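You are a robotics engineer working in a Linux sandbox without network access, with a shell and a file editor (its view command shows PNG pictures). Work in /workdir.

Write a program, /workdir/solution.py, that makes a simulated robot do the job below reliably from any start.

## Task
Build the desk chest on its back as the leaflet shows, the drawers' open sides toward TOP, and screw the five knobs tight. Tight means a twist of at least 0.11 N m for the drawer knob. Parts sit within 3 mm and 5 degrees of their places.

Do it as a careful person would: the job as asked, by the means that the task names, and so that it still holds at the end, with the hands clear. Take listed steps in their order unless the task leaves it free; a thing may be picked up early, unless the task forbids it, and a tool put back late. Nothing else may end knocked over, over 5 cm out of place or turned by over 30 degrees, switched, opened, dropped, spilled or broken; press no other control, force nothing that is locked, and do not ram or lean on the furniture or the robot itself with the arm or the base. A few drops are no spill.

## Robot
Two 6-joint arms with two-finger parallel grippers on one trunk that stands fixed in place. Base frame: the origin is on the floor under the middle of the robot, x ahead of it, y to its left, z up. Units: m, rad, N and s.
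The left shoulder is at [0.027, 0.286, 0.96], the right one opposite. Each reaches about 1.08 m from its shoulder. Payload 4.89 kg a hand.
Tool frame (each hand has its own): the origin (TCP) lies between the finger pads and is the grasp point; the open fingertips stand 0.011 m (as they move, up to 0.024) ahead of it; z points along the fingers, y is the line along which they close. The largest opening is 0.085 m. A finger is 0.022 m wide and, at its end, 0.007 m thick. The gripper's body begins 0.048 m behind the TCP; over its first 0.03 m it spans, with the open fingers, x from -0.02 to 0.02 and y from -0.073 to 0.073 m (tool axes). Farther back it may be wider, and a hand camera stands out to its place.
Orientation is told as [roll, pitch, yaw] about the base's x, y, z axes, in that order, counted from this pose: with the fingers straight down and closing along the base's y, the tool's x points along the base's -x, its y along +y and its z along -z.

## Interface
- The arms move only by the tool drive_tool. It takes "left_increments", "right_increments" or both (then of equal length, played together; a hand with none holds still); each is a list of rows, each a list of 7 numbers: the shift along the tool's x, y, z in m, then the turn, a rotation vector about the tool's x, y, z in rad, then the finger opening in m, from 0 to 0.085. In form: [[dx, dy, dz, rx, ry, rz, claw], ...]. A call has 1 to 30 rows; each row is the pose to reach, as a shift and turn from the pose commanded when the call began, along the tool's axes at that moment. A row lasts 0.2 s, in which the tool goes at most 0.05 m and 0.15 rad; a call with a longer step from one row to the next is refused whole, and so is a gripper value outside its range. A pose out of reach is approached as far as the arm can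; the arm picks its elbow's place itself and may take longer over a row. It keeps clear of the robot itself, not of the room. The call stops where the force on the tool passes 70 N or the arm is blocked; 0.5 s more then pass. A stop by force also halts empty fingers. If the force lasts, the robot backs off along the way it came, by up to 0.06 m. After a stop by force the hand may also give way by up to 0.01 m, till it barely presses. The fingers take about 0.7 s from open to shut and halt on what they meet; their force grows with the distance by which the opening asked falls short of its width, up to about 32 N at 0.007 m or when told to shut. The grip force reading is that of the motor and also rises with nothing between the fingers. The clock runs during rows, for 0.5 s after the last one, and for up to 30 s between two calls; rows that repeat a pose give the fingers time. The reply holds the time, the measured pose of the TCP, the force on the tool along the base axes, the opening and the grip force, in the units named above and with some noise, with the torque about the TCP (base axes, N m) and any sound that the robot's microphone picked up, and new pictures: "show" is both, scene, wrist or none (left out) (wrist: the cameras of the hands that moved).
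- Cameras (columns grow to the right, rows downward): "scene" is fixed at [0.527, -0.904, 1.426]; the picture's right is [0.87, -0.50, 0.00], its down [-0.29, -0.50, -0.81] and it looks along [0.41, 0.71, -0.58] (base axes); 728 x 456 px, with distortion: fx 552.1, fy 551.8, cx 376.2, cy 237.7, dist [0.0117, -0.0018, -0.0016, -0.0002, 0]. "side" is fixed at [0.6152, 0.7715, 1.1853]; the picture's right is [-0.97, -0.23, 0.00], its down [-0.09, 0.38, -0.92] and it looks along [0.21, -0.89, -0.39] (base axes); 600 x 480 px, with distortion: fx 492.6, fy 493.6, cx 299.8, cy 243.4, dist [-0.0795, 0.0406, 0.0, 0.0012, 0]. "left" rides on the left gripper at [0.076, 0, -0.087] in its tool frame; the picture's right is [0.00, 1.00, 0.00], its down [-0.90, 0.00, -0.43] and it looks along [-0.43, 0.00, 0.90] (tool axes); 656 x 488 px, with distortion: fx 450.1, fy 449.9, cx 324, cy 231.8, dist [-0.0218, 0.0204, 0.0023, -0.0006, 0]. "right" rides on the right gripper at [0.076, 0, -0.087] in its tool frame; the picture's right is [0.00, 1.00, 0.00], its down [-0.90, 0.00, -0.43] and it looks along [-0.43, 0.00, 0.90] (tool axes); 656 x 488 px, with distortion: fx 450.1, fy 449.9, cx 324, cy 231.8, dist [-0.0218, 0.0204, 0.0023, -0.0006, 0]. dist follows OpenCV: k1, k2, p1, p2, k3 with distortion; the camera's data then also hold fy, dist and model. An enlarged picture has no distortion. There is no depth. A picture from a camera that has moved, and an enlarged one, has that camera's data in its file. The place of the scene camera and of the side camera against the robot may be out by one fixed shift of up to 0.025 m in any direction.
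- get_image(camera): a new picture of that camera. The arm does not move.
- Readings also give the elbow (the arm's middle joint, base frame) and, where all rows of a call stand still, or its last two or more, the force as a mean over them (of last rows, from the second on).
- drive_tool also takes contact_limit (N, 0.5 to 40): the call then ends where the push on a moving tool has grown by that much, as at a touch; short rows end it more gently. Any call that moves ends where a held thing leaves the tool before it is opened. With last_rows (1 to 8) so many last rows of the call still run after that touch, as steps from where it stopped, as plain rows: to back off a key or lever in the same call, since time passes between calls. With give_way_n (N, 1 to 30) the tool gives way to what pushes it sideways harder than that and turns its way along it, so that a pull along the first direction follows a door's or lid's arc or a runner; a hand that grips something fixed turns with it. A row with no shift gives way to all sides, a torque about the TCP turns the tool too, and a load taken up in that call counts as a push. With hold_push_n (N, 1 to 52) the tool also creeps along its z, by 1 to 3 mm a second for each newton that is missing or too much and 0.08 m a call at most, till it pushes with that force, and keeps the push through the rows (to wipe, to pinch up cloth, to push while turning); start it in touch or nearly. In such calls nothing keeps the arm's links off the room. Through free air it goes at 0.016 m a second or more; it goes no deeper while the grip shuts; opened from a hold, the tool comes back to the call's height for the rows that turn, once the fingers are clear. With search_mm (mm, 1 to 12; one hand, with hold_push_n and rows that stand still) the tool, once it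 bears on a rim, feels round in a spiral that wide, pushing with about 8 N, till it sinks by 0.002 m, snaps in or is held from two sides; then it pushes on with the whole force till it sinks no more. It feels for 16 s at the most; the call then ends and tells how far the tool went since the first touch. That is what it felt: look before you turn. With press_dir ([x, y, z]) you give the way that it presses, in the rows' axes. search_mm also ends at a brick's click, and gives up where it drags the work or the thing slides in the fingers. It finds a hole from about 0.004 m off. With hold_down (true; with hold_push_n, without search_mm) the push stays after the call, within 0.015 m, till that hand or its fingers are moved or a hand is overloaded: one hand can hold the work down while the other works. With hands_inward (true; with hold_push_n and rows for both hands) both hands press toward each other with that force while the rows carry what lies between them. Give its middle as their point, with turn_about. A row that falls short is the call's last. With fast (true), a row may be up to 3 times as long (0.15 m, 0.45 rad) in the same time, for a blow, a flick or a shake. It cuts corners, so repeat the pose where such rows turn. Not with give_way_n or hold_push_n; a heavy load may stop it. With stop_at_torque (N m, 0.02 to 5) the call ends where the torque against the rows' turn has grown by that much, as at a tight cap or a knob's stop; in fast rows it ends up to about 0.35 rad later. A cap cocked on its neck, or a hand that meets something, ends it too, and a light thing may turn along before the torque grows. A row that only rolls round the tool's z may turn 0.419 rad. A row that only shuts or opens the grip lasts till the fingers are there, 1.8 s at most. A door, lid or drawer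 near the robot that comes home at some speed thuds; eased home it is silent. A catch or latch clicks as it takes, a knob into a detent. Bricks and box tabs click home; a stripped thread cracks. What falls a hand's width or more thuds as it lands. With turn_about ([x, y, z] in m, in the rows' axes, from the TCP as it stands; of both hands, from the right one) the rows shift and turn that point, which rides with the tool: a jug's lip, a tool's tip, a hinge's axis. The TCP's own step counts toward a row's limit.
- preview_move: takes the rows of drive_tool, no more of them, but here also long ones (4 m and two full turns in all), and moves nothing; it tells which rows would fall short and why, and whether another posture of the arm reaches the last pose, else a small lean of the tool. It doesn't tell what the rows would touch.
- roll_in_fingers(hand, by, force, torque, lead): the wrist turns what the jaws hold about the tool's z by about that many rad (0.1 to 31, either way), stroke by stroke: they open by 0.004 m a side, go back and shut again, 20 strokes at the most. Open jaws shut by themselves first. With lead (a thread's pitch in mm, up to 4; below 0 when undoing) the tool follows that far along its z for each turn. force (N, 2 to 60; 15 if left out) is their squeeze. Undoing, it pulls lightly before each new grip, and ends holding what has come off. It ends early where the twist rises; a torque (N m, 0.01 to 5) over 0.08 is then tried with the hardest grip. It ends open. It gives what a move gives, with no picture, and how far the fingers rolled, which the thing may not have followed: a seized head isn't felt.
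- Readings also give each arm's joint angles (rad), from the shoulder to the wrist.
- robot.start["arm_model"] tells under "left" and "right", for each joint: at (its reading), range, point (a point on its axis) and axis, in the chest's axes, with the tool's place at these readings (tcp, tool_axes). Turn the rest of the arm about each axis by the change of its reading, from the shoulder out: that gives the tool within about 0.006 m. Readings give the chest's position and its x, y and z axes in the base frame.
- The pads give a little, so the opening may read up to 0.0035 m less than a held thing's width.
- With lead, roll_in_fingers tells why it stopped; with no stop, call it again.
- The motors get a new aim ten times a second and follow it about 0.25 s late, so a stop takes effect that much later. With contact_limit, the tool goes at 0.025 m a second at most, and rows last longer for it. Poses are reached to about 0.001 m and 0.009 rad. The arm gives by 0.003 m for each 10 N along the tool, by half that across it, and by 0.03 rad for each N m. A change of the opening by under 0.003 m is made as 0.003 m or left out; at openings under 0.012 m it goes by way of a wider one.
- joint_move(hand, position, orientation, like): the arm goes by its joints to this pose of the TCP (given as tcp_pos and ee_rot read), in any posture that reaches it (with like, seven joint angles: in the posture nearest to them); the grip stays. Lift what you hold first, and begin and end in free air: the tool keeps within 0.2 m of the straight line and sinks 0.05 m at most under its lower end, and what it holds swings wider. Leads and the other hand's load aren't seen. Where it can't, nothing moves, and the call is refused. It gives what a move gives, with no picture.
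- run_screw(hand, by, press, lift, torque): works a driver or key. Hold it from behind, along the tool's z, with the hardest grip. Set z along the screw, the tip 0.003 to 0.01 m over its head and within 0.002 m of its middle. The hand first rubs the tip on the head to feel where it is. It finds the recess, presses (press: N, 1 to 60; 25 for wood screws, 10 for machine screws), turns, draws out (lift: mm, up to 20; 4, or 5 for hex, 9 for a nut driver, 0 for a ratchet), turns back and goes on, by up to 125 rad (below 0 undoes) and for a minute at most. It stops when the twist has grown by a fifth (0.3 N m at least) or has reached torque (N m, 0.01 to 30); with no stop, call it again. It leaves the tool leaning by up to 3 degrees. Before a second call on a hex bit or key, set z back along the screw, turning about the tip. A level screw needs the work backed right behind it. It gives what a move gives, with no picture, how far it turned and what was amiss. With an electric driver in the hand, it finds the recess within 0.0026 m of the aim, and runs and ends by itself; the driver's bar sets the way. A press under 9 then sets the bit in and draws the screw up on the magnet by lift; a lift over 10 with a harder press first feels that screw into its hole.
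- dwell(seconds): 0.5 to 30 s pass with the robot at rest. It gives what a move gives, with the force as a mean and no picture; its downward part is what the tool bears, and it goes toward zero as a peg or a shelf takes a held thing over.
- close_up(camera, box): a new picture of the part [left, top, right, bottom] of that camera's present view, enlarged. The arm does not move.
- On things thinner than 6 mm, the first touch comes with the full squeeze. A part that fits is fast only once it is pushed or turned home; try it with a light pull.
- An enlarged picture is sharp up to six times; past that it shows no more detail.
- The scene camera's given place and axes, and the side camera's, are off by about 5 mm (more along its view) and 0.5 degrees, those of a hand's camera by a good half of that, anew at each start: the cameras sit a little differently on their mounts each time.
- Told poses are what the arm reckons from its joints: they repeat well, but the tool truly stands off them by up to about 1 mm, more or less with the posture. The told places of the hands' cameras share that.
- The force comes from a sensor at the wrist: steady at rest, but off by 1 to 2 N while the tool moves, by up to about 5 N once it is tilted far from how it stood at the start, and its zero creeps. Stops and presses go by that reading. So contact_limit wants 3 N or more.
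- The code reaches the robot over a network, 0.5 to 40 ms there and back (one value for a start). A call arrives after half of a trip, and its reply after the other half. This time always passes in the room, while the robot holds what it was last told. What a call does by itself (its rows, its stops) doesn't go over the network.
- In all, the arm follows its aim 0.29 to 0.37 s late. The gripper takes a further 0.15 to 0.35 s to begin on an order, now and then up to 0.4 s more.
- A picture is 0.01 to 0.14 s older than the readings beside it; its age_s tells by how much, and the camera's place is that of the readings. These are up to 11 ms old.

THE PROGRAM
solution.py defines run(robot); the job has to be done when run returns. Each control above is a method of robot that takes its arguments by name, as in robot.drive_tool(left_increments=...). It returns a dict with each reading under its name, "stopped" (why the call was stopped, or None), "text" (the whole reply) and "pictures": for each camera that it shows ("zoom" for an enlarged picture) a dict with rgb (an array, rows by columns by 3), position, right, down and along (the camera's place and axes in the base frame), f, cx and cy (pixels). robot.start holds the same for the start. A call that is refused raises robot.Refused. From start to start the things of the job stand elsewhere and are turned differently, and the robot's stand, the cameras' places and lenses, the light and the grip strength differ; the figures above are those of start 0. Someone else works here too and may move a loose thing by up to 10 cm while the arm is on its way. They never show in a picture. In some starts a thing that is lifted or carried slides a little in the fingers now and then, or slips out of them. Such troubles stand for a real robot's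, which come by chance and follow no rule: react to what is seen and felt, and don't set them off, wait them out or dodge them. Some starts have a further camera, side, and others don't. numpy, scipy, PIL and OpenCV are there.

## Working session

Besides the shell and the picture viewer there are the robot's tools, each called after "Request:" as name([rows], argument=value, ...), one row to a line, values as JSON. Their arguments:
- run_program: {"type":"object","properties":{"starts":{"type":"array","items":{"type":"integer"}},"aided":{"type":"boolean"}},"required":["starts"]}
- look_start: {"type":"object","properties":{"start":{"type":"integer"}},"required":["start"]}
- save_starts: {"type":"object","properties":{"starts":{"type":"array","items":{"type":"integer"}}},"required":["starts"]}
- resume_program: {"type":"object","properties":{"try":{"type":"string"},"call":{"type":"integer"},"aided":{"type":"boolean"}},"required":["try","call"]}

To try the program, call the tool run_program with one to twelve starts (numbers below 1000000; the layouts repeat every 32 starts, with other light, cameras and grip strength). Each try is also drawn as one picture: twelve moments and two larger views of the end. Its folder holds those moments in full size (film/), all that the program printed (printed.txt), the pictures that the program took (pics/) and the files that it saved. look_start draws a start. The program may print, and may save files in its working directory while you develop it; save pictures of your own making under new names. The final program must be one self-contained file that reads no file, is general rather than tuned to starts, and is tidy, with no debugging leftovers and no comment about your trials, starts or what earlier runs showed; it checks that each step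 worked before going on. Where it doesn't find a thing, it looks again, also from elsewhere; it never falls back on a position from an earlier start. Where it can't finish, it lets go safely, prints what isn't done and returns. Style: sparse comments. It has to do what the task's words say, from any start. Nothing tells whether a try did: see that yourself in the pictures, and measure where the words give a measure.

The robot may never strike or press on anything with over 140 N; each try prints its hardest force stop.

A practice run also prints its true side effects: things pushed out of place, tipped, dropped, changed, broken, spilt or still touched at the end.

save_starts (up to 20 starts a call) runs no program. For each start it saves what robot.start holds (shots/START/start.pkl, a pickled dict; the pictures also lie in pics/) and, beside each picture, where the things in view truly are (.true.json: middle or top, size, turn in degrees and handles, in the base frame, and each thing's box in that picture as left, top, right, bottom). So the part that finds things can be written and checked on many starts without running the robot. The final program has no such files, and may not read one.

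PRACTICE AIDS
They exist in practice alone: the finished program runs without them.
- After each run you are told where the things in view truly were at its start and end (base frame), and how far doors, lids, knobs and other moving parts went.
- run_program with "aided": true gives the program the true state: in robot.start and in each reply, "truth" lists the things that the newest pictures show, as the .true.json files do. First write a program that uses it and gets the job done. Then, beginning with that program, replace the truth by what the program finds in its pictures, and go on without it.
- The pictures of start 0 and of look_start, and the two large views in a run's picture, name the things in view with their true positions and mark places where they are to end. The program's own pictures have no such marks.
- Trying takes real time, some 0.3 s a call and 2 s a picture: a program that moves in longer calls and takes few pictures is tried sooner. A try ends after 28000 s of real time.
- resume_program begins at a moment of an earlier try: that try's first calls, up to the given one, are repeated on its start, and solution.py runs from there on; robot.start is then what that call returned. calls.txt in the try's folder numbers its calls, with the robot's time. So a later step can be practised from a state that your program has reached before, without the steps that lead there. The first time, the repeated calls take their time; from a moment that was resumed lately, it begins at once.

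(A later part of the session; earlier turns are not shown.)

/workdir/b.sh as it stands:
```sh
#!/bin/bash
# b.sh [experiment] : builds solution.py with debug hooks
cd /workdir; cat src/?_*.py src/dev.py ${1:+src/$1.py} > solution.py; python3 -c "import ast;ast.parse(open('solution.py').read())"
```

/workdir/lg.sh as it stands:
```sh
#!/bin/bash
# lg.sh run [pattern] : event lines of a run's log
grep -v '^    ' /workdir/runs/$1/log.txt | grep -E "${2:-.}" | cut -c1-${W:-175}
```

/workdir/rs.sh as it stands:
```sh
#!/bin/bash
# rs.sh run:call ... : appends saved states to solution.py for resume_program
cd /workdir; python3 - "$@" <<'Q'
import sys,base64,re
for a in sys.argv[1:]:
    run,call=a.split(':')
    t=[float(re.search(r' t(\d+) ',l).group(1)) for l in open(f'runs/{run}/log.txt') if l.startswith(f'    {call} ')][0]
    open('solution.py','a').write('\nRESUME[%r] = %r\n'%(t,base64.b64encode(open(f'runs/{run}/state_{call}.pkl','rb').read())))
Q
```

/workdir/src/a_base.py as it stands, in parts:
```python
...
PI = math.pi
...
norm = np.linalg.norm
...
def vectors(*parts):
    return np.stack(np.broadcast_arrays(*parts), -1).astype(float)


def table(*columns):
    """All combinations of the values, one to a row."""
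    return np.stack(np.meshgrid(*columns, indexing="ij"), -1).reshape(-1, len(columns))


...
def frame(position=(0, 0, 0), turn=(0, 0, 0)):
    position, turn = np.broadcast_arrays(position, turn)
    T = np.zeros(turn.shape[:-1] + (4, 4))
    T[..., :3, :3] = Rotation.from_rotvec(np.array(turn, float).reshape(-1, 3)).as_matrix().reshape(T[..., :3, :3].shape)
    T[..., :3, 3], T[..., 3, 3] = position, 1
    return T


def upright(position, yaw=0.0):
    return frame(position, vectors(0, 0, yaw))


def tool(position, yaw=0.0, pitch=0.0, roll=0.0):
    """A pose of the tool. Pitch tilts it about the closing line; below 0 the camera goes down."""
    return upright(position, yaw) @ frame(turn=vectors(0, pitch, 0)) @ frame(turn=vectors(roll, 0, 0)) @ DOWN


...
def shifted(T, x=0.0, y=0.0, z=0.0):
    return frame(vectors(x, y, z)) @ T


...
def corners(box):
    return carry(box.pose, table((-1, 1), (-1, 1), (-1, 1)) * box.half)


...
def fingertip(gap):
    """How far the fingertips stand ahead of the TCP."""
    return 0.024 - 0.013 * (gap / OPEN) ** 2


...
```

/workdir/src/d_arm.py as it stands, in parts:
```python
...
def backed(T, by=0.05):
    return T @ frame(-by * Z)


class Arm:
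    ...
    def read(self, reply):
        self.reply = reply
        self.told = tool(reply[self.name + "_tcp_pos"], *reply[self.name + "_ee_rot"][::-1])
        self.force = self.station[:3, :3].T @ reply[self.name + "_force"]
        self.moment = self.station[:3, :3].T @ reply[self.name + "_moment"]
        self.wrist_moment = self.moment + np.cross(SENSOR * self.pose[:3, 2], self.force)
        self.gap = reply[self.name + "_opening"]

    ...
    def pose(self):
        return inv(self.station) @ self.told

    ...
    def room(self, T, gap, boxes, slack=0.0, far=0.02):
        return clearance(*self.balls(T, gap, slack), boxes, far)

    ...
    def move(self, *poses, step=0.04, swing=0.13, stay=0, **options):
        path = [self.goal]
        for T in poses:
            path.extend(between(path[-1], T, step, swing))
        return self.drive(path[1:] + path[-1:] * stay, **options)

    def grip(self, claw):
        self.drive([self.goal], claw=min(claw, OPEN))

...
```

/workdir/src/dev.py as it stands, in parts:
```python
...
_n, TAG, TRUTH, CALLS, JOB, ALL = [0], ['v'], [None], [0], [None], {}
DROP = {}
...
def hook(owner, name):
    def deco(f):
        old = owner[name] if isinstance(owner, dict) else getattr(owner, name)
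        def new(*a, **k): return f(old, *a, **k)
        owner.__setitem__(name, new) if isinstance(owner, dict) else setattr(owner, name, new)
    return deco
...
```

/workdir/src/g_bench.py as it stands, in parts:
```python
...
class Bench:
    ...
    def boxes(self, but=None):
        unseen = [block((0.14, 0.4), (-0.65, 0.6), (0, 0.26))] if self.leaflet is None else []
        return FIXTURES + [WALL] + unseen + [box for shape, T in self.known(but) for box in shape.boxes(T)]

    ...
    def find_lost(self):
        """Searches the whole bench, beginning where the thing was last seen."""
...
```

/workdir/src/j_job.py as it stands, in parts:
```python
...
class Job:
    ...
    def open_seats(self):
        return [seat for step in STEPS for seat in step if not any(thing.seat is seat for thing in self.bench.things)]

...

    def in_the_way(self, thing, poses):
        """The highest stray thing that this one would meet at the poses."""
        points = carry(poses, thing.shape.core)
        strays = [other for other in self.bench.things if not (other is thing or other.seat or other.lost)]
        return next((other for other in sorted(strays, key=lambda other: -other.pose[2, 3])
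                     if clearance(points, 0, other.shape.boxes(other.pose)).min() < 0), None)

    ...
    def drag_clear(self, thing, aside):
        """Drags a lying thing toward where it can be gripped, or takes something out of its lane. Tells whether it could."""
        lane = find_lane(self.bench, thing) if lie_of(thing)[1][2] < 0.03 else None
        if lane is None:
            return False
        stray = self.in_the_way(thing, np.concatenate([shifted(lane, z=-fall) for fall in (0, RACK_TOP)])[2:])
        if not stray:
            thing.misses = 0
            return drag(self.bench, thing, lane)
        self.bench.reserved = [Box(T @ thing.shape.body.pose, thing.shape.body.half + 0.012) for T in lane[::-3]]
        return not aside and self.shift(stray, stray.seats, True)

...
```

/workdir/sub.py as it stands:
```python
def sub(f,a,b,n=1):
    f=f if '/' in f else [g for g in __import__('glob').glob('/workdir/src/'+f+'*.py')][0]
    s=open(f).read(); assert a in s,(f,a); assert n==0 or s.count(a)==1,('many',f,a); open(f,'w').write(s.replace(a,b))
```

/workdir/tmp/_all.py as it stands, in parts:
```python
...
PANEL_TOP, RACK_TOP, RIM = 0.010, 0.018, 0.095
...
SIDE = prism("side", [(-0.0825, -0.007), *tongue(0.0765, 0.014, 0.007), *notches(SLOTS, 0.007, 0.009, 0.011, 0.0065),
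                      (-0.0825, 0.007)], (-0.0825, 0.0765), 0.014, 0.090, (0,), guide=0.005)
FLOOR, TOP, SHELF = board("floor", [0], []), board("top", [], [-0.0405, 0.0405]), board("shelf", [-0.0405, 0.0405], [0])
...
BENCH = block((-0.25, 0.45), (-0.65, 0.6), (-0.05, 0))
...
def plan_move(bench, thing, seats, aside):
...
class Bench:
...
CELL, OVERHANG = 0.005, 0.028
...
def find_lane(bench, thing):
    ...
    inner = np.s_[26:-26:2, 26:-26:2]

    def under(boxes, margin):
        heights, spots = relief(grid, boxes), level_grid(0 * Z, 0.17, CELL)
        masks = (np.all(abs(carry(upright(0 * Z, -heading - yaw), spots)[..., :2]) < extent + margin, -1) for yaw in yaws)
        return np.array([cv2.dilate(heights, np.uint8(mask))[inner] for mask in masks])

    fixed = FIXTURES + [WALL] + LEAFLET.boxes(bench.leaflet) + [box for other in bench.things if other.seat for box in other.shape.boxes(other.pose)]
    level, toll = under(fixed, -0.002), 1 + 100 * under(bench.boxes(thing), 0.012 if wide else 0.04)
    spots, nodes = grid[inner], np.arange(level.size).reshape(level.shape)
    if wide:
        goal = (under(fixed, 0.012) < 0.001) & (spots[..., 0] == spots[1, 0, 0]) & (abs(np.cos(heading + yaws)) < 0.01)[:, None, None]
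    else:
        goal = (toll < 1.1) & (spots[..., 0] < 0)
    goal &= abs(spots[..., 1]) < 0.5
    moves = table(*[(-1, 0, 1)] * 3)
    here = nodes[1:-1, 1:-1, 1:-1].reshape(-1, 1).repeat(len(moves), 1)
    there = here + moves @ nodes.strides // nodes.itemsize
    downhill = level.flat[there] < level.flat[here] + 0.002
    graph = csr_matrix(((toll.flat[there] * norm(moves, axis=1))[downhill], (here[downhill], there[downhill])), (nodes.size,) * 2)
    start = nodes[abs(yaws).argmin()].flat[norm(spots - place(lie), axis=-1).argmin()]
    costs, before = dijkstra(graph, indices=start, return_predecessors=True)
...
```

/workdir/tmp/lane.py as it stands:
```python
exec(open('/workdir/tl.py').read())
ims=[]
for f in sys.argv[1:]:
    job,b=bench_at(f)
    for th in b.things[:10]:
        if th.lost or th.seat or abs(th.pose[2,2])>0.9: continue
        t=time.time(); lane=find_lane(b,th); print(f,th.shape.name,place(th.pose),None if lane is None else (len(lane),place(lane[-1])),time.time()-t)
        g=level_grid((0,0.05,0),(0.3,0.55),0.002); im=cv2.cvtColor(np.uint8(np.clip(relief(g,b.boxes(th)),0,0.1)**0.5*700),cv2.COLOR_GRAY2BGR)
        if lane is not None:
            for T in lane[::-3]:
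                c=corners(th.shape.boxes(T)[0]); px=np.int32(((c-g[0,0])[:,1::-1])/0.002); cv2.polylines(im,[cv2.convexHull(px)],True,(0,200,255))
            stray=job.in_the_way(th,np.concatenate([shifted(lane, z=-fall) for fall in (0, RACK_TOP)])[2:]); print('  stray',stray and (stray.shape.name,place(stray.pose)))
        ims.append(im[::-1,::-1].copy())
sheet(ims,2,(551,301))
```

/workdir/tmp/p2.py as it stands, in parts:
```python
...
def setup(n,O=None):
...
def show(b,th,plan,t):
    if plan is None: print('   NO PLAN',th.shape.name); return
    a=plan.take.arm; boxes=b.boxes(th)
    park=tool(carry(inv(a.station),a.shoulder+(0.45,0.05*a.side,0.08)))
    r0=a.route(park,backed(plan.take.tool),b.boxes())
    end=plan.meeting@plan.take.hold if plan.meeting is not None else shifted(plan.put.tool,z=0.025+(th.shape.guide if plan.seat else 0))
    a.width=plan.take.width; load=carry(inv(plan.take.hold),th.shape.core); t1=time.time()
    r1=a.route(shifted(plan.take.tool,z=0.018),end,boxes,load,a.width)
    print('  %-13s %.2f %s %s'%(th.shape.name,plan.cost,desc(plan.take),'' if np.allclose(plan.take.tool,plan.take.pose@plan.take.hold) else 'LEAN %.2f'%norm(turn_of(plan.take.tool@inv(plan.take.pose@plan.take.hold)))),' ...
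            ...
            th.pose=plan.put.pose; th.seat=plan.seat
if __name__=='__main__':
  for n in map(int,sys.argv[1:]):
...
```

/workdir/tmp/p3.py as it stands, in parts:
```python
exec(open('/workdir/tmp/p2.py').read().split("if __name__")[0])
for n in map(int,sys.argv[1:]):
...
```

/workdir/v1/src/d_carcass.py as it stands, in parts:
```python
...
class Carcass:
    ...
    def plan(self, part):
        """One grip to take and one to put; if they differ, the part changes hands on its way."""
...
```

View /workdir/tmp/a.png

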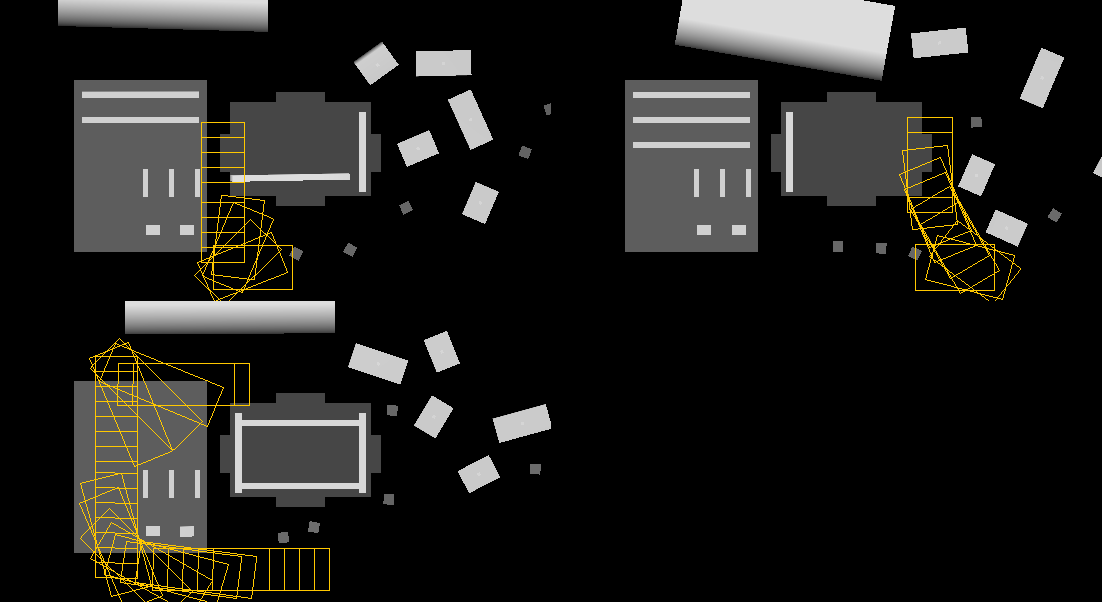

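```bash
cd /workdir && python3 - <<'E'
from sub import sub
sub('j_','''    def in_the_way(self, thing, poses):''','''    def in_the_way(self, thing, poses, margin=0.0):''')
sub('j_','''other.shape.boxes(other.pose)).min() < 0), None)''','''other.shape.boxes(other.pose)).min() < margin), None)''')
sub('j_','''np.concatenate([shifted(lane, z=-fall) for fall in (0, RACK_TOP)])[2:])''','''np.concatenate([shifted(lane[min(3, len(lane) - 1):], z=-fall) for fall in (0, RACK_TOP)]), 0.007)''')
sub('i_d','''    level, toll = under(fixed, -0.002), 1 + 100 * under(bench.boxes(thing), 0.012 if wide else 0.04)
    spots, nodes = grid[inner], np.arange(level.size).reshape(level.shape)
''','''    level, near = under(fixed, -0.002), under(bench.boxes(thing), 0.012 if wide else 0.04)
    spots, nodes = grid[inner], np.arange(level.size).reshape(level.shape)
    toll = 1 + 30 * np.sqrt(near) + 4 * (spots[..., 0] < -0.21) + 20 * (abs(spots[..., 1]) > 0.52)
''')
sub('i_d','(toll < 1.1)','(near < 0.001)')
E
cat > src/x6.py <<'E'
DROP.update(most=8)
@hook(Job, 'advance')
def _(old, self):
    n = len(self.open_seats()); ALL['adv'] = ALL.get('adv', 0) + 1
    if n < ALL.setdefault('first', n) or ALL['adv'] > 8: raise RuntimeError('enough %d' % n)
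    return old(self)
def _resumed(job):
    for t in job.bench.things:
        if t.shape is SIDE and t.pose[0, 3] > 0.2: t.lost = True; t.pose = frame((0, 0.12, 0.05)); job.bench.find_lost()
ALL['resumed'] = _resumed
E
./b.sh x6; ./rs.sh 038_start73:124 038_start64:225 038_start74:211 038_start66:165
```

```text
(no output)
```

Request:
resume_program(try="038_start73", call=124, aided=true)

```text
start 73: the program ran to its end; ended at 667 s after 242 calls; force stops 0; side effects: none; picture: runs/040_start73/film.png
truly, at the start (base frame, m): chest side middle [0.74, 0.47, 0.789], turned 90.0 degrees; chest side middle [0.739, 0.415, 0.789], turned -90.0 degrees; chest top middle [0.91, 0.37, 0.787], turned -90.0 degrees; chest shelf middle [0.96, 0.37, 0.787], turned -90.0 degrees; chest floor middle [0.86, 0.37, 0.787], turned -90.0 degrees; drawer divider middle [0.785, 0.36, 0.786], turned -90.0 degrees; drawer divider middle [0.785, 0.308, 0.786], turned -90.0 degrees; drawer divider middle [0.785, 0.256, 0.786], turned -90.0 degrees; chest foot middle [0.69, 0.345, 0.787], turned -90.0 degrees; chest foot middle [0.69, 0.275, 0.787], turned -90.0 degrees; small drawer middle [0.696, -0.26, 0.787], turned 66.0 degrees; small drawer middle [0.801, -0.199, 0.787], turned 155.0 degrees; small drawer middle [0.809, -0.475, 0.787], turned -118.0 degrees; wide drawer middle [1.065, -0.126, 0.787], turned 96.0 degrees; wide drawer middle [0.993, -0.331, 0.787], turned 157.0 degrees; drawer knob middle [0.719, -0.356, 0.751], turned 122.0 degrees
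truly, at the end (base frame, m): chest side middle [0.848, 0.174, 0.79], turned 90.0 degrees; chest side middle [0.616, -0.126, 0.747], turned -48.0 degrees; chest top middle [0.91, 0.37, 0.787], turned -90.0 degrees; chest shelf middle [0.96, 0.37, 0.787], turned -90.0 degrees; chest floor middle [0.86, 0.37, 0.787], turned -90.0 degrees; drawer divider middle [0.785, 0.36, 0.786], turned -90.0 degrees; drawer divider middle [0.785, 0.308, 0.786], turned -90.0 degrees; drawer divider middle [0.785, 0.256, 0.786], turned -90.0 degrees; chest foot middle [0.69, 0.345, 0.787], turned -90.0 degrees; chest foot middle [0.69, 0.275, 0.787], turned -90.0 degrees; small drawer middle [0.696, -0.26, 0.787], turned 66.0 degrees; small drawer middle [0.801, -0.2, 0.787], turned 156.0 degrees; small drawer middle [0.809, -0.475, 0.787], turned -118.0 degrees; wide drawer middle [1.065, -0.126, 0.787], turned 96.0 degrees; wide drawer middle [0.993, -0.331, 0.787], turned 157.0 degrees; drawer knob middle [0.719, -0.356, 0.751], turned 122.0 degrees
Trouble: the right arm stopped: stopped in row 3 (right hand): the held thing left the tool; the commanded pose is now the measured one
Trouble: the right arm stopped: stopped in row 3 (right hand): the held thing left the tool; the commanded pose is now the measured one
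Trouble: the right arm stopped: stopped in row 3 (right hand): the held thing left the tool; the commanded pose is now the measured one
CRASH RuntimeError('enough 19')
```

```bash
cd /workdir; grep -v "^ search" runs/040_start73/log.txt | grep -B1 -A6 "LANE" | cut -c1-190 | head -60; W=170 ./lg.sh 040_start73 'PLAN|TROUBLE|study.* side|regard|last' | tail -12
```

```text
PLAN side T[ 0.0011 -0.1568  0.0145][ 1.61 -0.   -0.01]  NONE
 LANE 27 T[-0.     -0.1568  0.0145][ 1.61  0.   -0.  ] T[-0.233  -0.2238  0.0145][1.24 1.24 1.18] 0s
    6 l t222 9 T[-0.2734 -0.0972  0.1624][-0.04 -0.22 -0.41] e [ 0.5 -0.2  0.1  2.4 -1.1  4.6] F [ 0.3 -1.2  0.3] M [0.17 0.04 0.  ] b-0.01 g 0.0851 m0.260 
    8 l t225 12 T[-0.2131 -0.0838  0.1742][-0.02 -0.02 -1.42] e [-0.2 -0.5  0.1  4.4  0.4 -1.9] F [-0.2 -0.6 -0.1] M [ 0.09 -0.06 -0.02] b-0.00 g 0.0851 m0.169 
 check 004_study_l knob ok s0.69 vis0.60 d[-0.5 -0.2 -0.4][  0   0 114] truth[  75 -280   -1] y122.0 t0
PLAN knob T[-0.206  -0.1263  0.0112][-0.   -0.   -1.87] aside 3.94 l w23 tip[ 0  0 -5] tilt0.00 -> T[-0.15    0.12    0.0115][0. 0. 0.]
    10 l t229 12 T[-0.2059 -0.1259  0.0794][-0.    0.   -0.48] e [ 0.1  0.4  0.1 -2.9  1.7 -4.4] F [ 0.4 -1.   0.4] M [ 0.16  0.02 -0.02] b-0.03 g 0.0436 m0.154 
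 last look d[0.1 0.  0. ][0 0 0]
--
PLAN side T[ 0.0009 -0.1564  0.0153][ 1.62  0.   -0.01]  NONE
 LANE 31 T[-0.     -0.1564  0.0153][ 1.62  0.01 -0.01] T[-0.233  -0.1634  0.0153][1.24 1.25 1.18] 0s
    28 l t261 18 T[-0.3193  0.4005  0.3001][-0.31 -0.65 -0.86] e [-0.6 -0.4  0.1  0.1 -2.6  2.1] F [-0.1 -1.9  0.1] M [ 0.2  -0.03  0.04] b-0.03 g 0.0851 m0.430 
    29 r t265 17 T[-0.     -0.1583  0.0725][ 0.05 -0.01  0.77] e [ 1.9 -0.7  1.6  0.4 -0.6 -6.7] F [ 0.4  0.1 -0.2] M [-0.02  0.07  0.01] b0.01 g 0.0552 m0.076 
    30 r t268 11 T[-0.0008 -0.1578  0.0422][ 0.05 -0.01  0.77] e [ 1.1 -0.2 13.3  1.8 -2.  -5.7] F [-0.8  0.7  1.3] M [-0.12 -0.06  0.01] b0.05 g 0.0552 m0.080 in row 11 (right hand): the fo
    31 r t274 30 T[-0.1992 -0.1663  0.0318][0.04 0.03 2.35] e [  2.6  -0.1 -10.4  -4.   -4.2  -4.7] F [ 0.3 -0.9  9.1] M [-0.1  -0.04 -0.1 ] b0.19 g 0.0576 m0.253 
    32 r t275 3 T[-0.2003 -0.1661  0.0616][0.05 0.03 2.35] e [ -1.2   0.2 -10.2   2.8   1.4   1. ] F [ 0.4  0.4 -0.4] M [-0.04  0.05  0.  ] b-0.01 g 0.0552 m0.250 in row 3 (right hand): the 
TROUBLE the right arm stopped: stopped in row 3 (right hand): the held thing left the tool; the commanded pose is now the measured one
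--
PLAN side T[-0.1984 -0.1431  0.0065][1.51 0.48 0.47]  36.49 l w14 tip[-67   0 -18] tilt1.57 -> T[-0.125 -0.16   0.045][0.   0.   1.57]
 LANE 12 T[-0.2006 -0.143   0.0065][1.51 0.52 0.51] T[-0.233  -0.1718  0.0065][1.2  1.21 1.2 ] 0s
    60 r t331 8 T[-0.2002 -0.1447  0.062 ][-0.    0.    0.34] e [ 0.5 -0.1 -0.1 -0.2 -1.2 -1.7] F [-0.7 -0.4 -0.6] M [ 0.06 -0.11 -0.  ] b-0.01 g 0.0552 m0.249 
    61 r t334 11 T[-0.1999 -0.1448  0.0333][-0.    0.    0.34] e [ 0.8 -0.1 13.2  2.1 -1.5 -1.7] F [ 0.1 -0.6  1.7] M [0.03 0.02 0.02] b0.03 g 0.0552 m0.253 in row 10 (right hand): the force
    62 r t337 14 T[-0.2306 -0.1739  0.0323][-0.01 -0.01  1.31] e [  2.4   0.7  -1.    4.5 -11.   -0.2] F [2.6 0.3 9.5] M [ 0.   -0.09 -0.03] b-0.16 g 0.0572 m0.298 
    63 r t338 3 T[-0.233  -0.1742  0.0613][-0.01 -0.    1.31] e [ -2.4  -0.3 -11.   -1.6   5.6  -0. ] F [-0.3  0.2 -0.4] M [-0.02 -0.04 -0.  ] b-0.01 g 0.0552 m0.295 in row 3 (right hand): t
TROUBLE the right arm stopped: stopped in row 3 (right hand): the held thing left the tool; the commanded pose is now the measured one
    64 r t341 12 T[-0.2342 -0.173   0.3006][-0.08  0.32  0.49] e [ 0.  -0.5 -0.   1.6  3.5 -1.1] F [ 0.4 -0.4 -0.8] M [ 0.04  0.09 -0.04] b0.00 g 0.0851 m0.127 
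--
PLAN side T[-0.2305 -0.173   0.0063][1.37 0.91 0.9 ]  35.37 l w14 tip[-19   0 -27] tilt1.57 -> T[-0.125 -0.16   0.045][0.   0.   1.57]
 LANE 4 T[-0.2319 -0.173   0.0063][1.36 0.92 0.91] T[-0.233  -0.1727  0.0063][1.2  1.21 1.2 ] 0s
    91 r t392 8 T[-0.2312 -0.1753  0.0619][-0.01  0.    0.38] e [ 0.5  0.2 -0.  -0.2  1.1  3.1] F [0.1 0.1 0.5] M [-0.01  0.03  0.01] b0.01 g 0.0552 m0.292 
    92 r t395 11 T[-0.2313 -0.1758  0.0334][-0.01  0.    0.38] e [ 0.4 -0.3 13.5  1.4 -0.4  3.1] F [0.3 0.7 1.2] M [-0.07 -0.   -0.01] b-0.05 g 0.0552 m0.296 in row 10 (right hand): the forc
    93 r t397 6 T[-0.2319 -0.1737  0.0325][-0.01 -0.01  0.78] e [ 1.2  1.8 -0.9  3.3 -5.7 -4.6] F [ 0.4  1.7 10. ] M [ 0.04  0.05 -0.14] b-0.21 g 0.0572 m0.298 
    94 r t398 3 T[-0.233  -0.175   0.0579][-0.01 -0.01  0.79] e [ -1.1  -1.3 -14.6  -3.5  -2.1   6. ] F [ 0.  -0.4 -0.9] M [ 0.05  0.01 -0.01] b0.01 g 0.0552 m0.297 in row 3 (right hand): th
TROUBLE the right arm stopped: stopped in row 3 (right hand): the held thing left the tool; the commanded pose is now the measured one
    95 r t401 12 T[-0.2341 -0.1738  0.3009][-0.08  0.32  0.49] e [ 0.1 -0.4  0.3 -1.4  3.   0.2] F [ 0.3 -0.3 -0.5] M [ 0.04  0.08 -0.04] b0.01 g 0.0851 m0.127 
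--
PLAN side T[-0.2318 -0.1734  0.0061][1.36 0.91 0.91]  35.32 l w14 tip[-19   0 -27] tilt1.58 -> T[-0.15  -0.16   0.045][0.   0.   1.57]
 LANE 4 T[-0.2319 -0.1734  0.0061][1.36 0.91 0.91] T[-0.233  -0.1732  0.0061][1.2  1.21 1.21] 0s
    122 r t452 8 T[-0.2329 -0.1765  0.0613][-0.01  0.    0.39] e [ 0.2 -0.5 -0.4 -0.3  6.7 -2.7] F [ 0.2 -0.2  0.1] M [0.02 0.05 0.  ] b0.02 g 0.0552 m0.294 
    123 r t454 11 T[-0.2324 -0.1765  0.0332][-0.   -0.    0.39] e [ 0.6 -0.4 13.5  2.7  4.7 -1.7] F [-0.8 -1.   1.3] M [ 0.12 -0.1  -0.  ] b0.02 g 0.0552 m0.298 in row 10 (right hand): the f
    124 r t456 6 T[-0.2331 -0.1755  0.0328][-0.   -0.01  0.78] e [ 0.1  0.6 -0.4  6.1  0.1 -5.6] F [-0.1  1.   9.1] M [-0.08  0.07 -0.17] b0.01 g 0.0563 m0.301 
    125 r t457 3 T[-0.2334 -0.1757  0.0685][-0.01 -0.01  0.78] e [-0.3 -0.2 -4.3 -7.8 -4.9  2.9] F [-1.2 -0.2 -0.4] M [ 0.03 -0.16 -0.01] b0.01 g 0.0552 m0.296 
    126 r t460 11 T[-0.2348 -0.1724  0.2964][-0.09  0.32  0.49] e [ -0.6   1.5  -4.2 -10.6  -2.    7.3] F [ 0.5 -0.4 -0.6] M [ 0.04  0.11 -0.05] b0.02 g 0.0851 m0.129 
    128 r t463 10 T[-0.3758 -0.1648  0.2571][-0.01 -0.23 -0.06] e [-0.4  0.4 -2.9 -2.3 -1.   0.8] F [-1.1  0.3 -0.2] M [-0.06 -0.14 -0.01] b0.02 g 0.0851 m0.379 
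--
PLAN side T[-0.2349 -0.1753  0.006 ][1.25 1.12 1.13]  35.12 r w14 tip[ -3   0 -27] tilt1.58 -> T[-0.    -0.4    0.045][ 0.   -0.   -0.79]
 LANE 2 T[-0.2326 -0.1753  0.006 ][1.26 1.11 1.11] T[-0.233  -0.1753  0.006 ][1.2  1.2  1.21] 0s
    153 r t510 8 T[-0.2358 -0.1782  0.0611][-0.   -0.01  0.15] e [-0.4 -0.  -0.5  1.2  0.2  1.9] F [-0.2 -0.2  0. ] M [ 0.03 -0.03  0.01] b-0.00 g 0.0552 m0.300 
    154 r t513 11 T[-0.2357 -0.1782  0.0333][-0.   -0.01  0.15] e [-0.3 -0.  13.7  3.1  0.5  1.9] F [-0.5  0.4  1. ] M [-0.1  -0.07  0.  ] b0.01 g 0.0552 m0.304 in row 10 (right hand): the f
    155 r t514 4 T[-0.2321 -0.1776  0.033 ][ 0.   -0.01  0.26] e [ 1.1  0.6 -0.3  5.6 -0.6 -2. ] F [0.8 2.4 8.1] M [ 0.03 -0.12 -0.08] b-0.34 g 0.0561 m0.301 
    156 r t516 3 T[-0.2336 -0.1776  0.0689][-0.01 -0.01  0.26] e [-1.5 -0.  -4.1 -7.8  2.1  2.9] F [-0.3  0.5 -1.1] M [-0.08 -0.03 -0.01] b0.02 g 0.0552 m0.296 
    157 r t519 11 T[-0.2358 -0.1747  0.2963][-0.09  0.32  0.49] e [ -1.6   1.2  -4.3 -11.1  -1.    3.2] F [ 0.1 -0.1 -0.7] M [-0.    0.05 -0.02] b0.01 g 0.0851 m0.130 
    159 r t522 10 T[-0.3761 -0.1666  0.2572][-0.01 -0.23 -0.06] e [-0.8  0.2 -2.8 -1.4 -2.1  2.9] F [ 0.4  0.7 -0.1] M [-0.11  0.05 -0.03] b-0.00 g 0.0851 m0.381 
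--
PLAN side T[-0.2338 -0.1756  0.0056][1.25 1.12 1.13]  35.13 r w14 tip[ -3   0 -27] tilt1.58 -> T[-0.    -0.4    0.045][ 0.   -0.   -0.79]
 LANE 2 T[-0.2326 -0.1756  0.0056][1.26 1.11 1.11] T[-0.233  -0.1755  0.0056][1.2  1.2  1.21] 0s
    184 r t569 10 T[-0.2341 -0.1782  0.0615][-0.   -0.    0.15] e [ 0.2  0.3  0.3 -1.6  3.8  2.7] F [-0.4  0.7  0.3] M [-0.09 -0.06  0.01] b-0.00 g 0.0552 m0.297 
    185 r t571 11 T[-0.2343 -0.1785  0.0331][-0.   -0.    0.15] e [-0.  -0.  13.9 -0.6  3.9  2.7] F [0.9 0.4 1.2] M [-0.03  0.1   0.  ] b-0.03 g 0.0552 m0.302 in row 10 (right hand): the for
    186 r t573 4 T[-0.2322 -0.1777  0.0329][ 0.   -0.01  0.26] e [ 1.   0.8 -0.2  4.5 -1.  -2. ] F [0.4 1.2 8.2] M [ 0.04  0.05 -0.1 ] b-0.07 g 0.0561 m0.301 
    187 r t574 3 T[-0.2331 -0.1782  0.0681][-0.   -0.01  0.26] e [-0.9 -0.5 -4.8 -4.1 -0.1  5. ] F [-0.5  0.3 -1.2] M [-0.04 -0.06 -0.01] b0.01 g 0.0552 m0.297 
 check 035_study_r side ok s0.65 vis0.76 d[-0.2  0.2 -0.2][ 0 -4 -9] truth[-1 -1  0] y-44.0 t90
PLAN side T[-0.2305 -0.173   0.0063][1.37 0.91 0.9 ]  35.37 l w14 tip[-19   0 -27] tilt1.57 -> T[-0.125 -0.16   0.045][0.   0.   1.57]
TROUBLE the right arm stopped: stopped in row 3 (right hand): the held thing left the tool; the commanded pose is now the measured one
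 check 048_study_r side ok s0.66 vis0.70 d[ 0.2 -0.1  0. ][-4 -2 -5] truth[-1 -1  0] y-42.0 t90
PLAN side T[-0.2318 -0.1734  0.0061][1.36 0.91 0.91]  35.32 l w14 tip[-19   0 -27] tilt1.58 -> T[-0.15  -0.16   0.045][0.   0.   1.57]
 check 061_study_r side ok s0.66 vis0.73 d[-0.   0.  -0.3][-1  1  0] truth[-1 -1  0] y-40.0 t90
PLAN side T[-0.2349 -0.1753  0.006 ][1.25 1.12 1.13]  35.12 r w14 tip[ -3   0 -27] tilt1.58 -> T[-0.    -0.4    0.045][ 0.   -0.   -0.79]
 check 074_study_r side ok s0.66 vis0.75 d[ 0.1 -0.7 -0.1][-3 -2 -1] truth[ 0 -1  1] y-46.0 t90
PLAN side T[-0.2338 -0.1756  0.0056][1.25 1.12 1.13]  35.13 r w14 tip[ -3   0 -27] tilt1.58 -> T[-0.    -0.4    0.045][ 0.   -0.   -0.79]
 check 087_study_r side ok s0.67 vis0.73 d[ 0.1 -0.4  0. ][-3 -1  0] truth[-1 -1  0] y-49.0 t90
PLAN side T[-0.2326 -0.1756  0.0059][1.26 1.12 1.12]  35.14 r w14 tip[ -3   0 -27] tilt1.58 -> T[-0.    -0.4    0.045][ 0.   -0.   -0.79]
CRASH Traceback (most recent call last):
```

```bash
cd /workdir && python3 - <<'E'
from sub import sub
sub('i_d','CELL, OVERHANG = 0.005, 0.028','CELL, BRINK = 0.005, corners(BENCH)[0, 0] + 0.018')
sub('i_d','''(corners(BENCH)[0, 0] + (half[1] - OVERHANG if wide else 0.05) + 0.22, lie[1, 3], 0)''','''(BRINK + 0.22, lie[1, 3], 0)''')
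sub('i_d','''    yaws = np.arange(-14, 15) * PI / 24 + (-heading) % (PI / 24)
    inner = np.s_[26:-26:2, 26:-26:2]
''','''    yaws, inner = np.arange(-26, 27) * 0.06, np.s_[26:-26:2, 26:-26:2]
''')
sub('i_d','''    if wide:
        goal = (under(fixed, 0.012) < 0.001) & (spots[..., 0] == spots[1, 0, 0]) & (abs(np.cos(heading + yaws)) < 0.01)[:, None, None]
    else:
        goal = (near < 0.001) & (spots[..., 0] < 0)
    goal &= abs(spots[..., 1]) < 0.5
    moves = table(*[(-1, 0, 1)] * 3)
''','''    if wide:
        goal = (under(fixed, 0.012) < 0.001) & (abs(spots[..., 0] - BRINK) < CELL)
    else:
        goal = (near < 0.001) & (abs(spots[..., 0] + 0.1) < 0.1)
    moves = np.array([move for move in itertools.product((-1, 0, 1), repeat=3) if any(move[1:])])
''')
sub('i_d','norm(moves, axis=1)','norm(moves * (2, 1, 1), axis=1)')
sub('i_d','''    gap = np.clip(2 * half[1] - 0.03, 0, 0.055)
    yaw, pitch = table(np.arange(24) * PI / 12, (0, -0.25, 0.25, -0.5, 0.5)).T
    tools = lie @ shifted(backed(tool(half[2] * Z, yaw, pitch), fingertip(gap)), z=0.011 * abs(np.sin(pitch)))
''','''    yaw, pitch = table(np.arange(24) * PI / 12, (0, -0.25, 0.25, -0.5, 0.5)).T
    gaps = np.clip(2 / np.maximum(abs(np.sin(yaw)) / half[0], abs(np.cos(yaw)) / half[1]) - 0.04, 0, 0.078)
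    tools = lie @ tool(vectors(0, 0, half[2] + 0.011 * abs(np.sin(pitch))), yaw, pitch) @ frame(vectors(0, 0, -fingertip(gaps)))
''')
sub('i_d','arm.room(paths, gap, boxes)','arm.room(paths, gaps, boxes)')
sub('i_d','counts - pitch ** 2','counts + 20 * gaps - pitch ** 2')
sub('i_d','claw=gap, stay=2','claw=gaps[k], stay=2')
sub('i_d','''        thing.pose = lane[count - 1]
''','''        arm.grip(gaps[k] + 0.006)
        thing.pose = lane[count - 1]
''')
sub('d_','''        if "hold_push_n" in options:
            self.aim = self.told
''','''        if "hold_push_n" in options:
            self.aim = shifted(self.aim, z=self.told[2, 3] - self.aim[2, 3] - GIVE * options["hold_push_n"])
''')
sub('d_','''SENSOR = 0.145''','''GIVE = 0.00045  # of the arm, for each newton
SENSOR = 0.145''')
sub('f_','size[2] < 9 * size.min()','size[2] < 12 * size.min()')
E
python3 tmp/lane.py runs/038_start64/state_225.pkl runs/038_start73/state_124.pkl runs/038_start74/state_211.pkl; cat > tmp/edge.py <<'E'
exec(open('/workdir/tmp/p2.py').read().split("if __name__")[0].replace('plan.meeting is not None','False'))
for shape,idx in ((SIDE,0),(SHELF,4)):
  for flip in (1,-1):
    for yaw in np.arange(8)*PI/4:
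        if shape is SHELF and (flip<0 or yaw>3): continue
        job,b=setup(9); th=b.things[idx]
        th.pose=upright((BRINK,-0.12,shape.body.half[1]),yaw)@frame(turn=flip*PI/2*X)
        print(flip,round(yaw,2),end='')
        for _ in range(4):
            t=time.time(); plan=plan_move(b,th,th.seats,False); show(b,th,plan,t)
            if plan is None or plan.seat: break
            th.pose=plan.put.pose
E
python3 tmp/edge.py | cut -c1-130
```

```text
runs/038_start64/state_225.pkl side [0.0022 0.1562 0.0301] (24, array([-0.229 ,  0.1262,  0.0301])) 0.6753523349761963
  stray None
runs/038_start73/state_124.pkl side [ 0.0007 -0.1564  0.0151] (25, array([-0.229 , -0.1964,  0.0151])) 0.5746126174926758
  stray ('knob', array([-0.206 , -0.1269,  0.0116]))
runs/038_start74/state_211.pkl shelf [0.1352 0.2094 0.0221] (82, array([-0.232 ,  0.5194,  0.0221])) 0.6731710433959961
  stray None
1 0.0  side          4.62 r w14 tip[-35   0   0] tilt1.57  -> right side R None (15, np.float64(0.04)) 0.7+0.1s
1 0.79  side          7.50 r w14 tip[-19   0 -27] tilt1.57  -> spot [-0.15 -0.16  0.08] up[-1.  0.  0.] R 21 (35, np.float64(0.031
  side          2.35 r w14 tip[13  0  0] tilt0.92  -> right side R 17 (20, np.float64(0.036)) 0.1+0.1s
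1 1.57  side          8.58 r w14 tip[ 13   0 -36] tilt1.57  -> spot [-0.18 -0.04  0.08] up[-1.  0.  0.] R None (30, np.float64(0.0
  side          2.31 l w14 tip[13  0 -9] tilt1.05  -> right side R 18 (20, np.float64(0.036)) 0.2+0.1s
1 2.36  side          11.27 r w14 tip[ 29   0 -18] tilt1.57  -> spot [-0.18 -0.12  0.04] up[ 0.  0. -1.] R 21 (35, np.float64(0.03
  side          6.14 l w14 tip[13  0  9] tilt0.52  -> spot [-0.18 -0.08  0.08] up[-1.  0.  0.] R 17 (31, np.float64(0.029)) 0.5+0.
  side          2.28 r w14 tip[13  0 -9] tilt1.05  -> right side R 18 (20, np.float64(0.036)) 0.2+0.1s
1 3.14  side          6.61 l w14 tip[45  0 -9] tilt1.57  -> spot [-0.18 -0.12  0.04] up[0. 0. 1.] R 23 (30, np.float64(0.113)) 0.4
  side          0.70 r w14 tip[ -3   0 -18] tilt0.00  -> right side R 15 (15, np.float64(0.038)) 0.2+0.1s
1 3.93  side          5.91 l w14 tip[29  0 18] tilt1.57  -> spot [-0.18 -0.12  0.04] up[0. 0. 1.] R 23 (25, np.float64(0.03)) 2.5+
  side          0.70 r w14 tip[ -3   0 -18] tilt0.00  -> right side R 15 (15, np.float64(0.038)) 0.2+0.1s
1 4.71  side          4.21 r w14 tip[-3  0 27] tilt1.57  -> right side R None (20, np.float64(0.038)) 0.5+0.1s
1 5.5  side          3.73 r w14 tip[-35   0   9] tilt1.57  -> right side R 21 (17, np.float64(0.039)) 0.2+0.1s
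-1 0.0  side          4.30 l w14 tip[-35   0  -9] tilt1.57  -> right side R 23 (15, np.float64(0.041)) 0.6+0.1s
-1 0.79  side          3.84 l w14 tip[-35   0   9] tilt1.57  -> right side R 23 (17, np.float64(0.039)) 0.2+0.1s
-1 1.57  side          4.38 r w14 tip[-3  0 27] tilt1.57  -> right side R None (46, np.float64(0.039)) 1.5+0.1s
-1 2.36  side          4.01 r w14 tip[29  0 18] tilt1.57  -> right side R 31 (25, np.float64(0.069)) 0.6+0.1s
-1 3.14  side          6.84 r w14 tip[ 45   0 -18] tilt1.57  -> spot [-0.18 -0.12  0.04] up[0. 0. 1.] R None (20, np.float64(0.03)
  side          0.70 r w14 tip[ -3   0 -18] tilt0.00  -> right side R 15 (15, np.float64(0.038)) 0.2+0.1s
-1 3.93  side          11.28 l w14 tip[ 29   0 -18] tilt1.57  -> spot [-0.18 -0.12  0.04] up[ 0.  0. -1.] R 33 (17, np.float64(0.0
  side          6.14 l w14 tip[13  0  9] tilt0.52  -> spot [-0.18 -0.08  0.08] up[-1.  0.  0.] R 17 (31, np.float64(0.029)) 0.5+0.
  side          2.28 r w14 tip[13  0 -9] tilt1.05  -> right side R 18 (20, np.float64(0.036)) 0.2+0.1s
-1 4.71  side          8.17 l w14 tip[ 13   0 -36] tilt1.57  -> spot [-0.18 -0.08  0.08] up[-1.  0.  0.] R 23 (20, np.float64(0.03
  side          2.28 r w14 tip[13  0 -9] tilt1.05  -> right side R 18 (20, np.float64(0.036)) 0.2+0.1s
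-1 5.5  side          7.51 l w14 tip[-19   0 -27] tilt1.57  -> spot [-0.18 -0.08  0.08] up[-1.  0.  0.] R 23 (25, np.float64(0.03)
  side          2.28 r w14 tip[13  0 -9] tilt1.05  -> right side R 18 (20, np.float64(0.036)) 0.2+0.1s
1 0.0  shelf         4.92 r w12 tip[-40   0   0] tilt1.57  -> shelf R None (30, np.float64(0.074)) 1.3+0.1s
1 0.79  shelf         4.48 l w12 tip[40  0  8] tilt1.57  -> shelf R 23 (25, np.float64(0.051)) 0.6+0.1s
1 1.57  shelf         5.87 l w12 tip[20  0 26] tilt1.57  -> shelf R 24 (31, np.float64(0.047)) 0.6+0.1s
1 2.36  shelf         4.68 r w12 tip[-40   0   8] tilt1.57  -> shelf R None (25, np.float64(0.05)) 0.6+0.1s
```

```bash
cd /workdir && ls && wc -l src/*.py && cat b.sh rs.sh lg.sh && cat src/x3.py src/x6.py src/x4.py
```

```text
an.py
b.sh
ba.py
ba2.py
core0.py
exp.py
lg.sh
mont.py
peek.py
pics
reach.py
rs.sh
runs
rv.sh
shots
solution.py
src
start0
sub.py
tl.py
tmp
v1
   176 src/a_base.py
   139 src/b_shapes.py
   442 src/c_vision.py
   214 src/d_arm.py
   173 src/dev.py
    89 src/e_station.py
   249 src/f_plan.py
   255 src/g_bench.py
   162 src/h_moves.py
    87 src/i_drag.py
    95 src/i_knobs.py
   141 src/j_job.py
    11 src/x1.py
     4 src/x2.py
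     1 src/x3.py
    14 src/x4.py
    24 src/x5.py
    10 src/x6.py
  2286 total
#!/bin/bash
# b.sh [experiment] : builds solution.py with debug hooks
cd /workdir; cat src/?_*.py src/dev.py ${1:+src/$1.py} > solution.py; python3 -c "import ast;ast.parse(open('solution.py').read())"
#!/bin/bash
# rs.sh run:call ... : appends saved states to solution.py for resume_program
cd /workdir; python3 - "$@" <<'Q'
import sys,base64,re
for a in sys.argv[1:]:
    run,call=a.split(':')
    t=[float(re.search(r' t(\d+) ',l).group(1)) for l in open(f'runs/{run}/log.txt') if l.startswith(f'    {call} ')][0]
    open('solution.py','a').write('\nRESUME[%r] = %r\n'%(t,base64.b64encode(open(f'runs/{run}/state_{call}.pkl','rb').read())))
Q
#!/bin/bash
# lg.sh run [pattern] : event lines of a run's log
grep -v '^    ' /workdir/runs/$1/log.txt | grep -E "${2:-.}" | cut -c1-${W:-175}
DROP['most'] = 10
DROP.update(most=8)
@hook(Job, 'advance')
def _(old, self):
    n = len(self.open_seats()); ALL['adv'] = ALL.get('adv', 0) + 1
    if n < ALL.setdefault('first', n) or ALL['adv'] > 8: raise RuntimeError('enough %d' % n)
    return old(self)
def _resumed(job):
    for t in job.bench.things:
        if t.shape is SIDE and t.pose[0, 3] > 0.2: t.lost = True; t.pose = frame((0, 0.12, 0.05)); job.bench.find_lost()
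ALL['resumed'] = _resumed
DROP.update({k: 0.25 for k in ('side', 'floor', 'top', 'shelf', 'divider', 'foot')}, most=99)
@hook(Job, 'advance')
def _(old, self):
    n = len(self.open_seats())
    ALL['same'] = ALL.get('same', 0) + 1 if n >= ALL.get('few', 99) else 0
    ALL['few'] = min(n, ALL.get('few', 99))
    if n <= 10 or ALL['same'] > 7: raise RuntimeError('enough %d' % n)
    return old(self)
@hook(Bench, 'review')
def _(old, self, centre):
    ALL['rev'] = ALL.get('rev', 0) + 1 if ALL.get('revn') == ALL.get('few') else 0
    ALL['revn'] = ALL.get('few')
    if ALL['rev'] > 9: raise RuntimeError('enough reviews')
    return old(self, centre)
```

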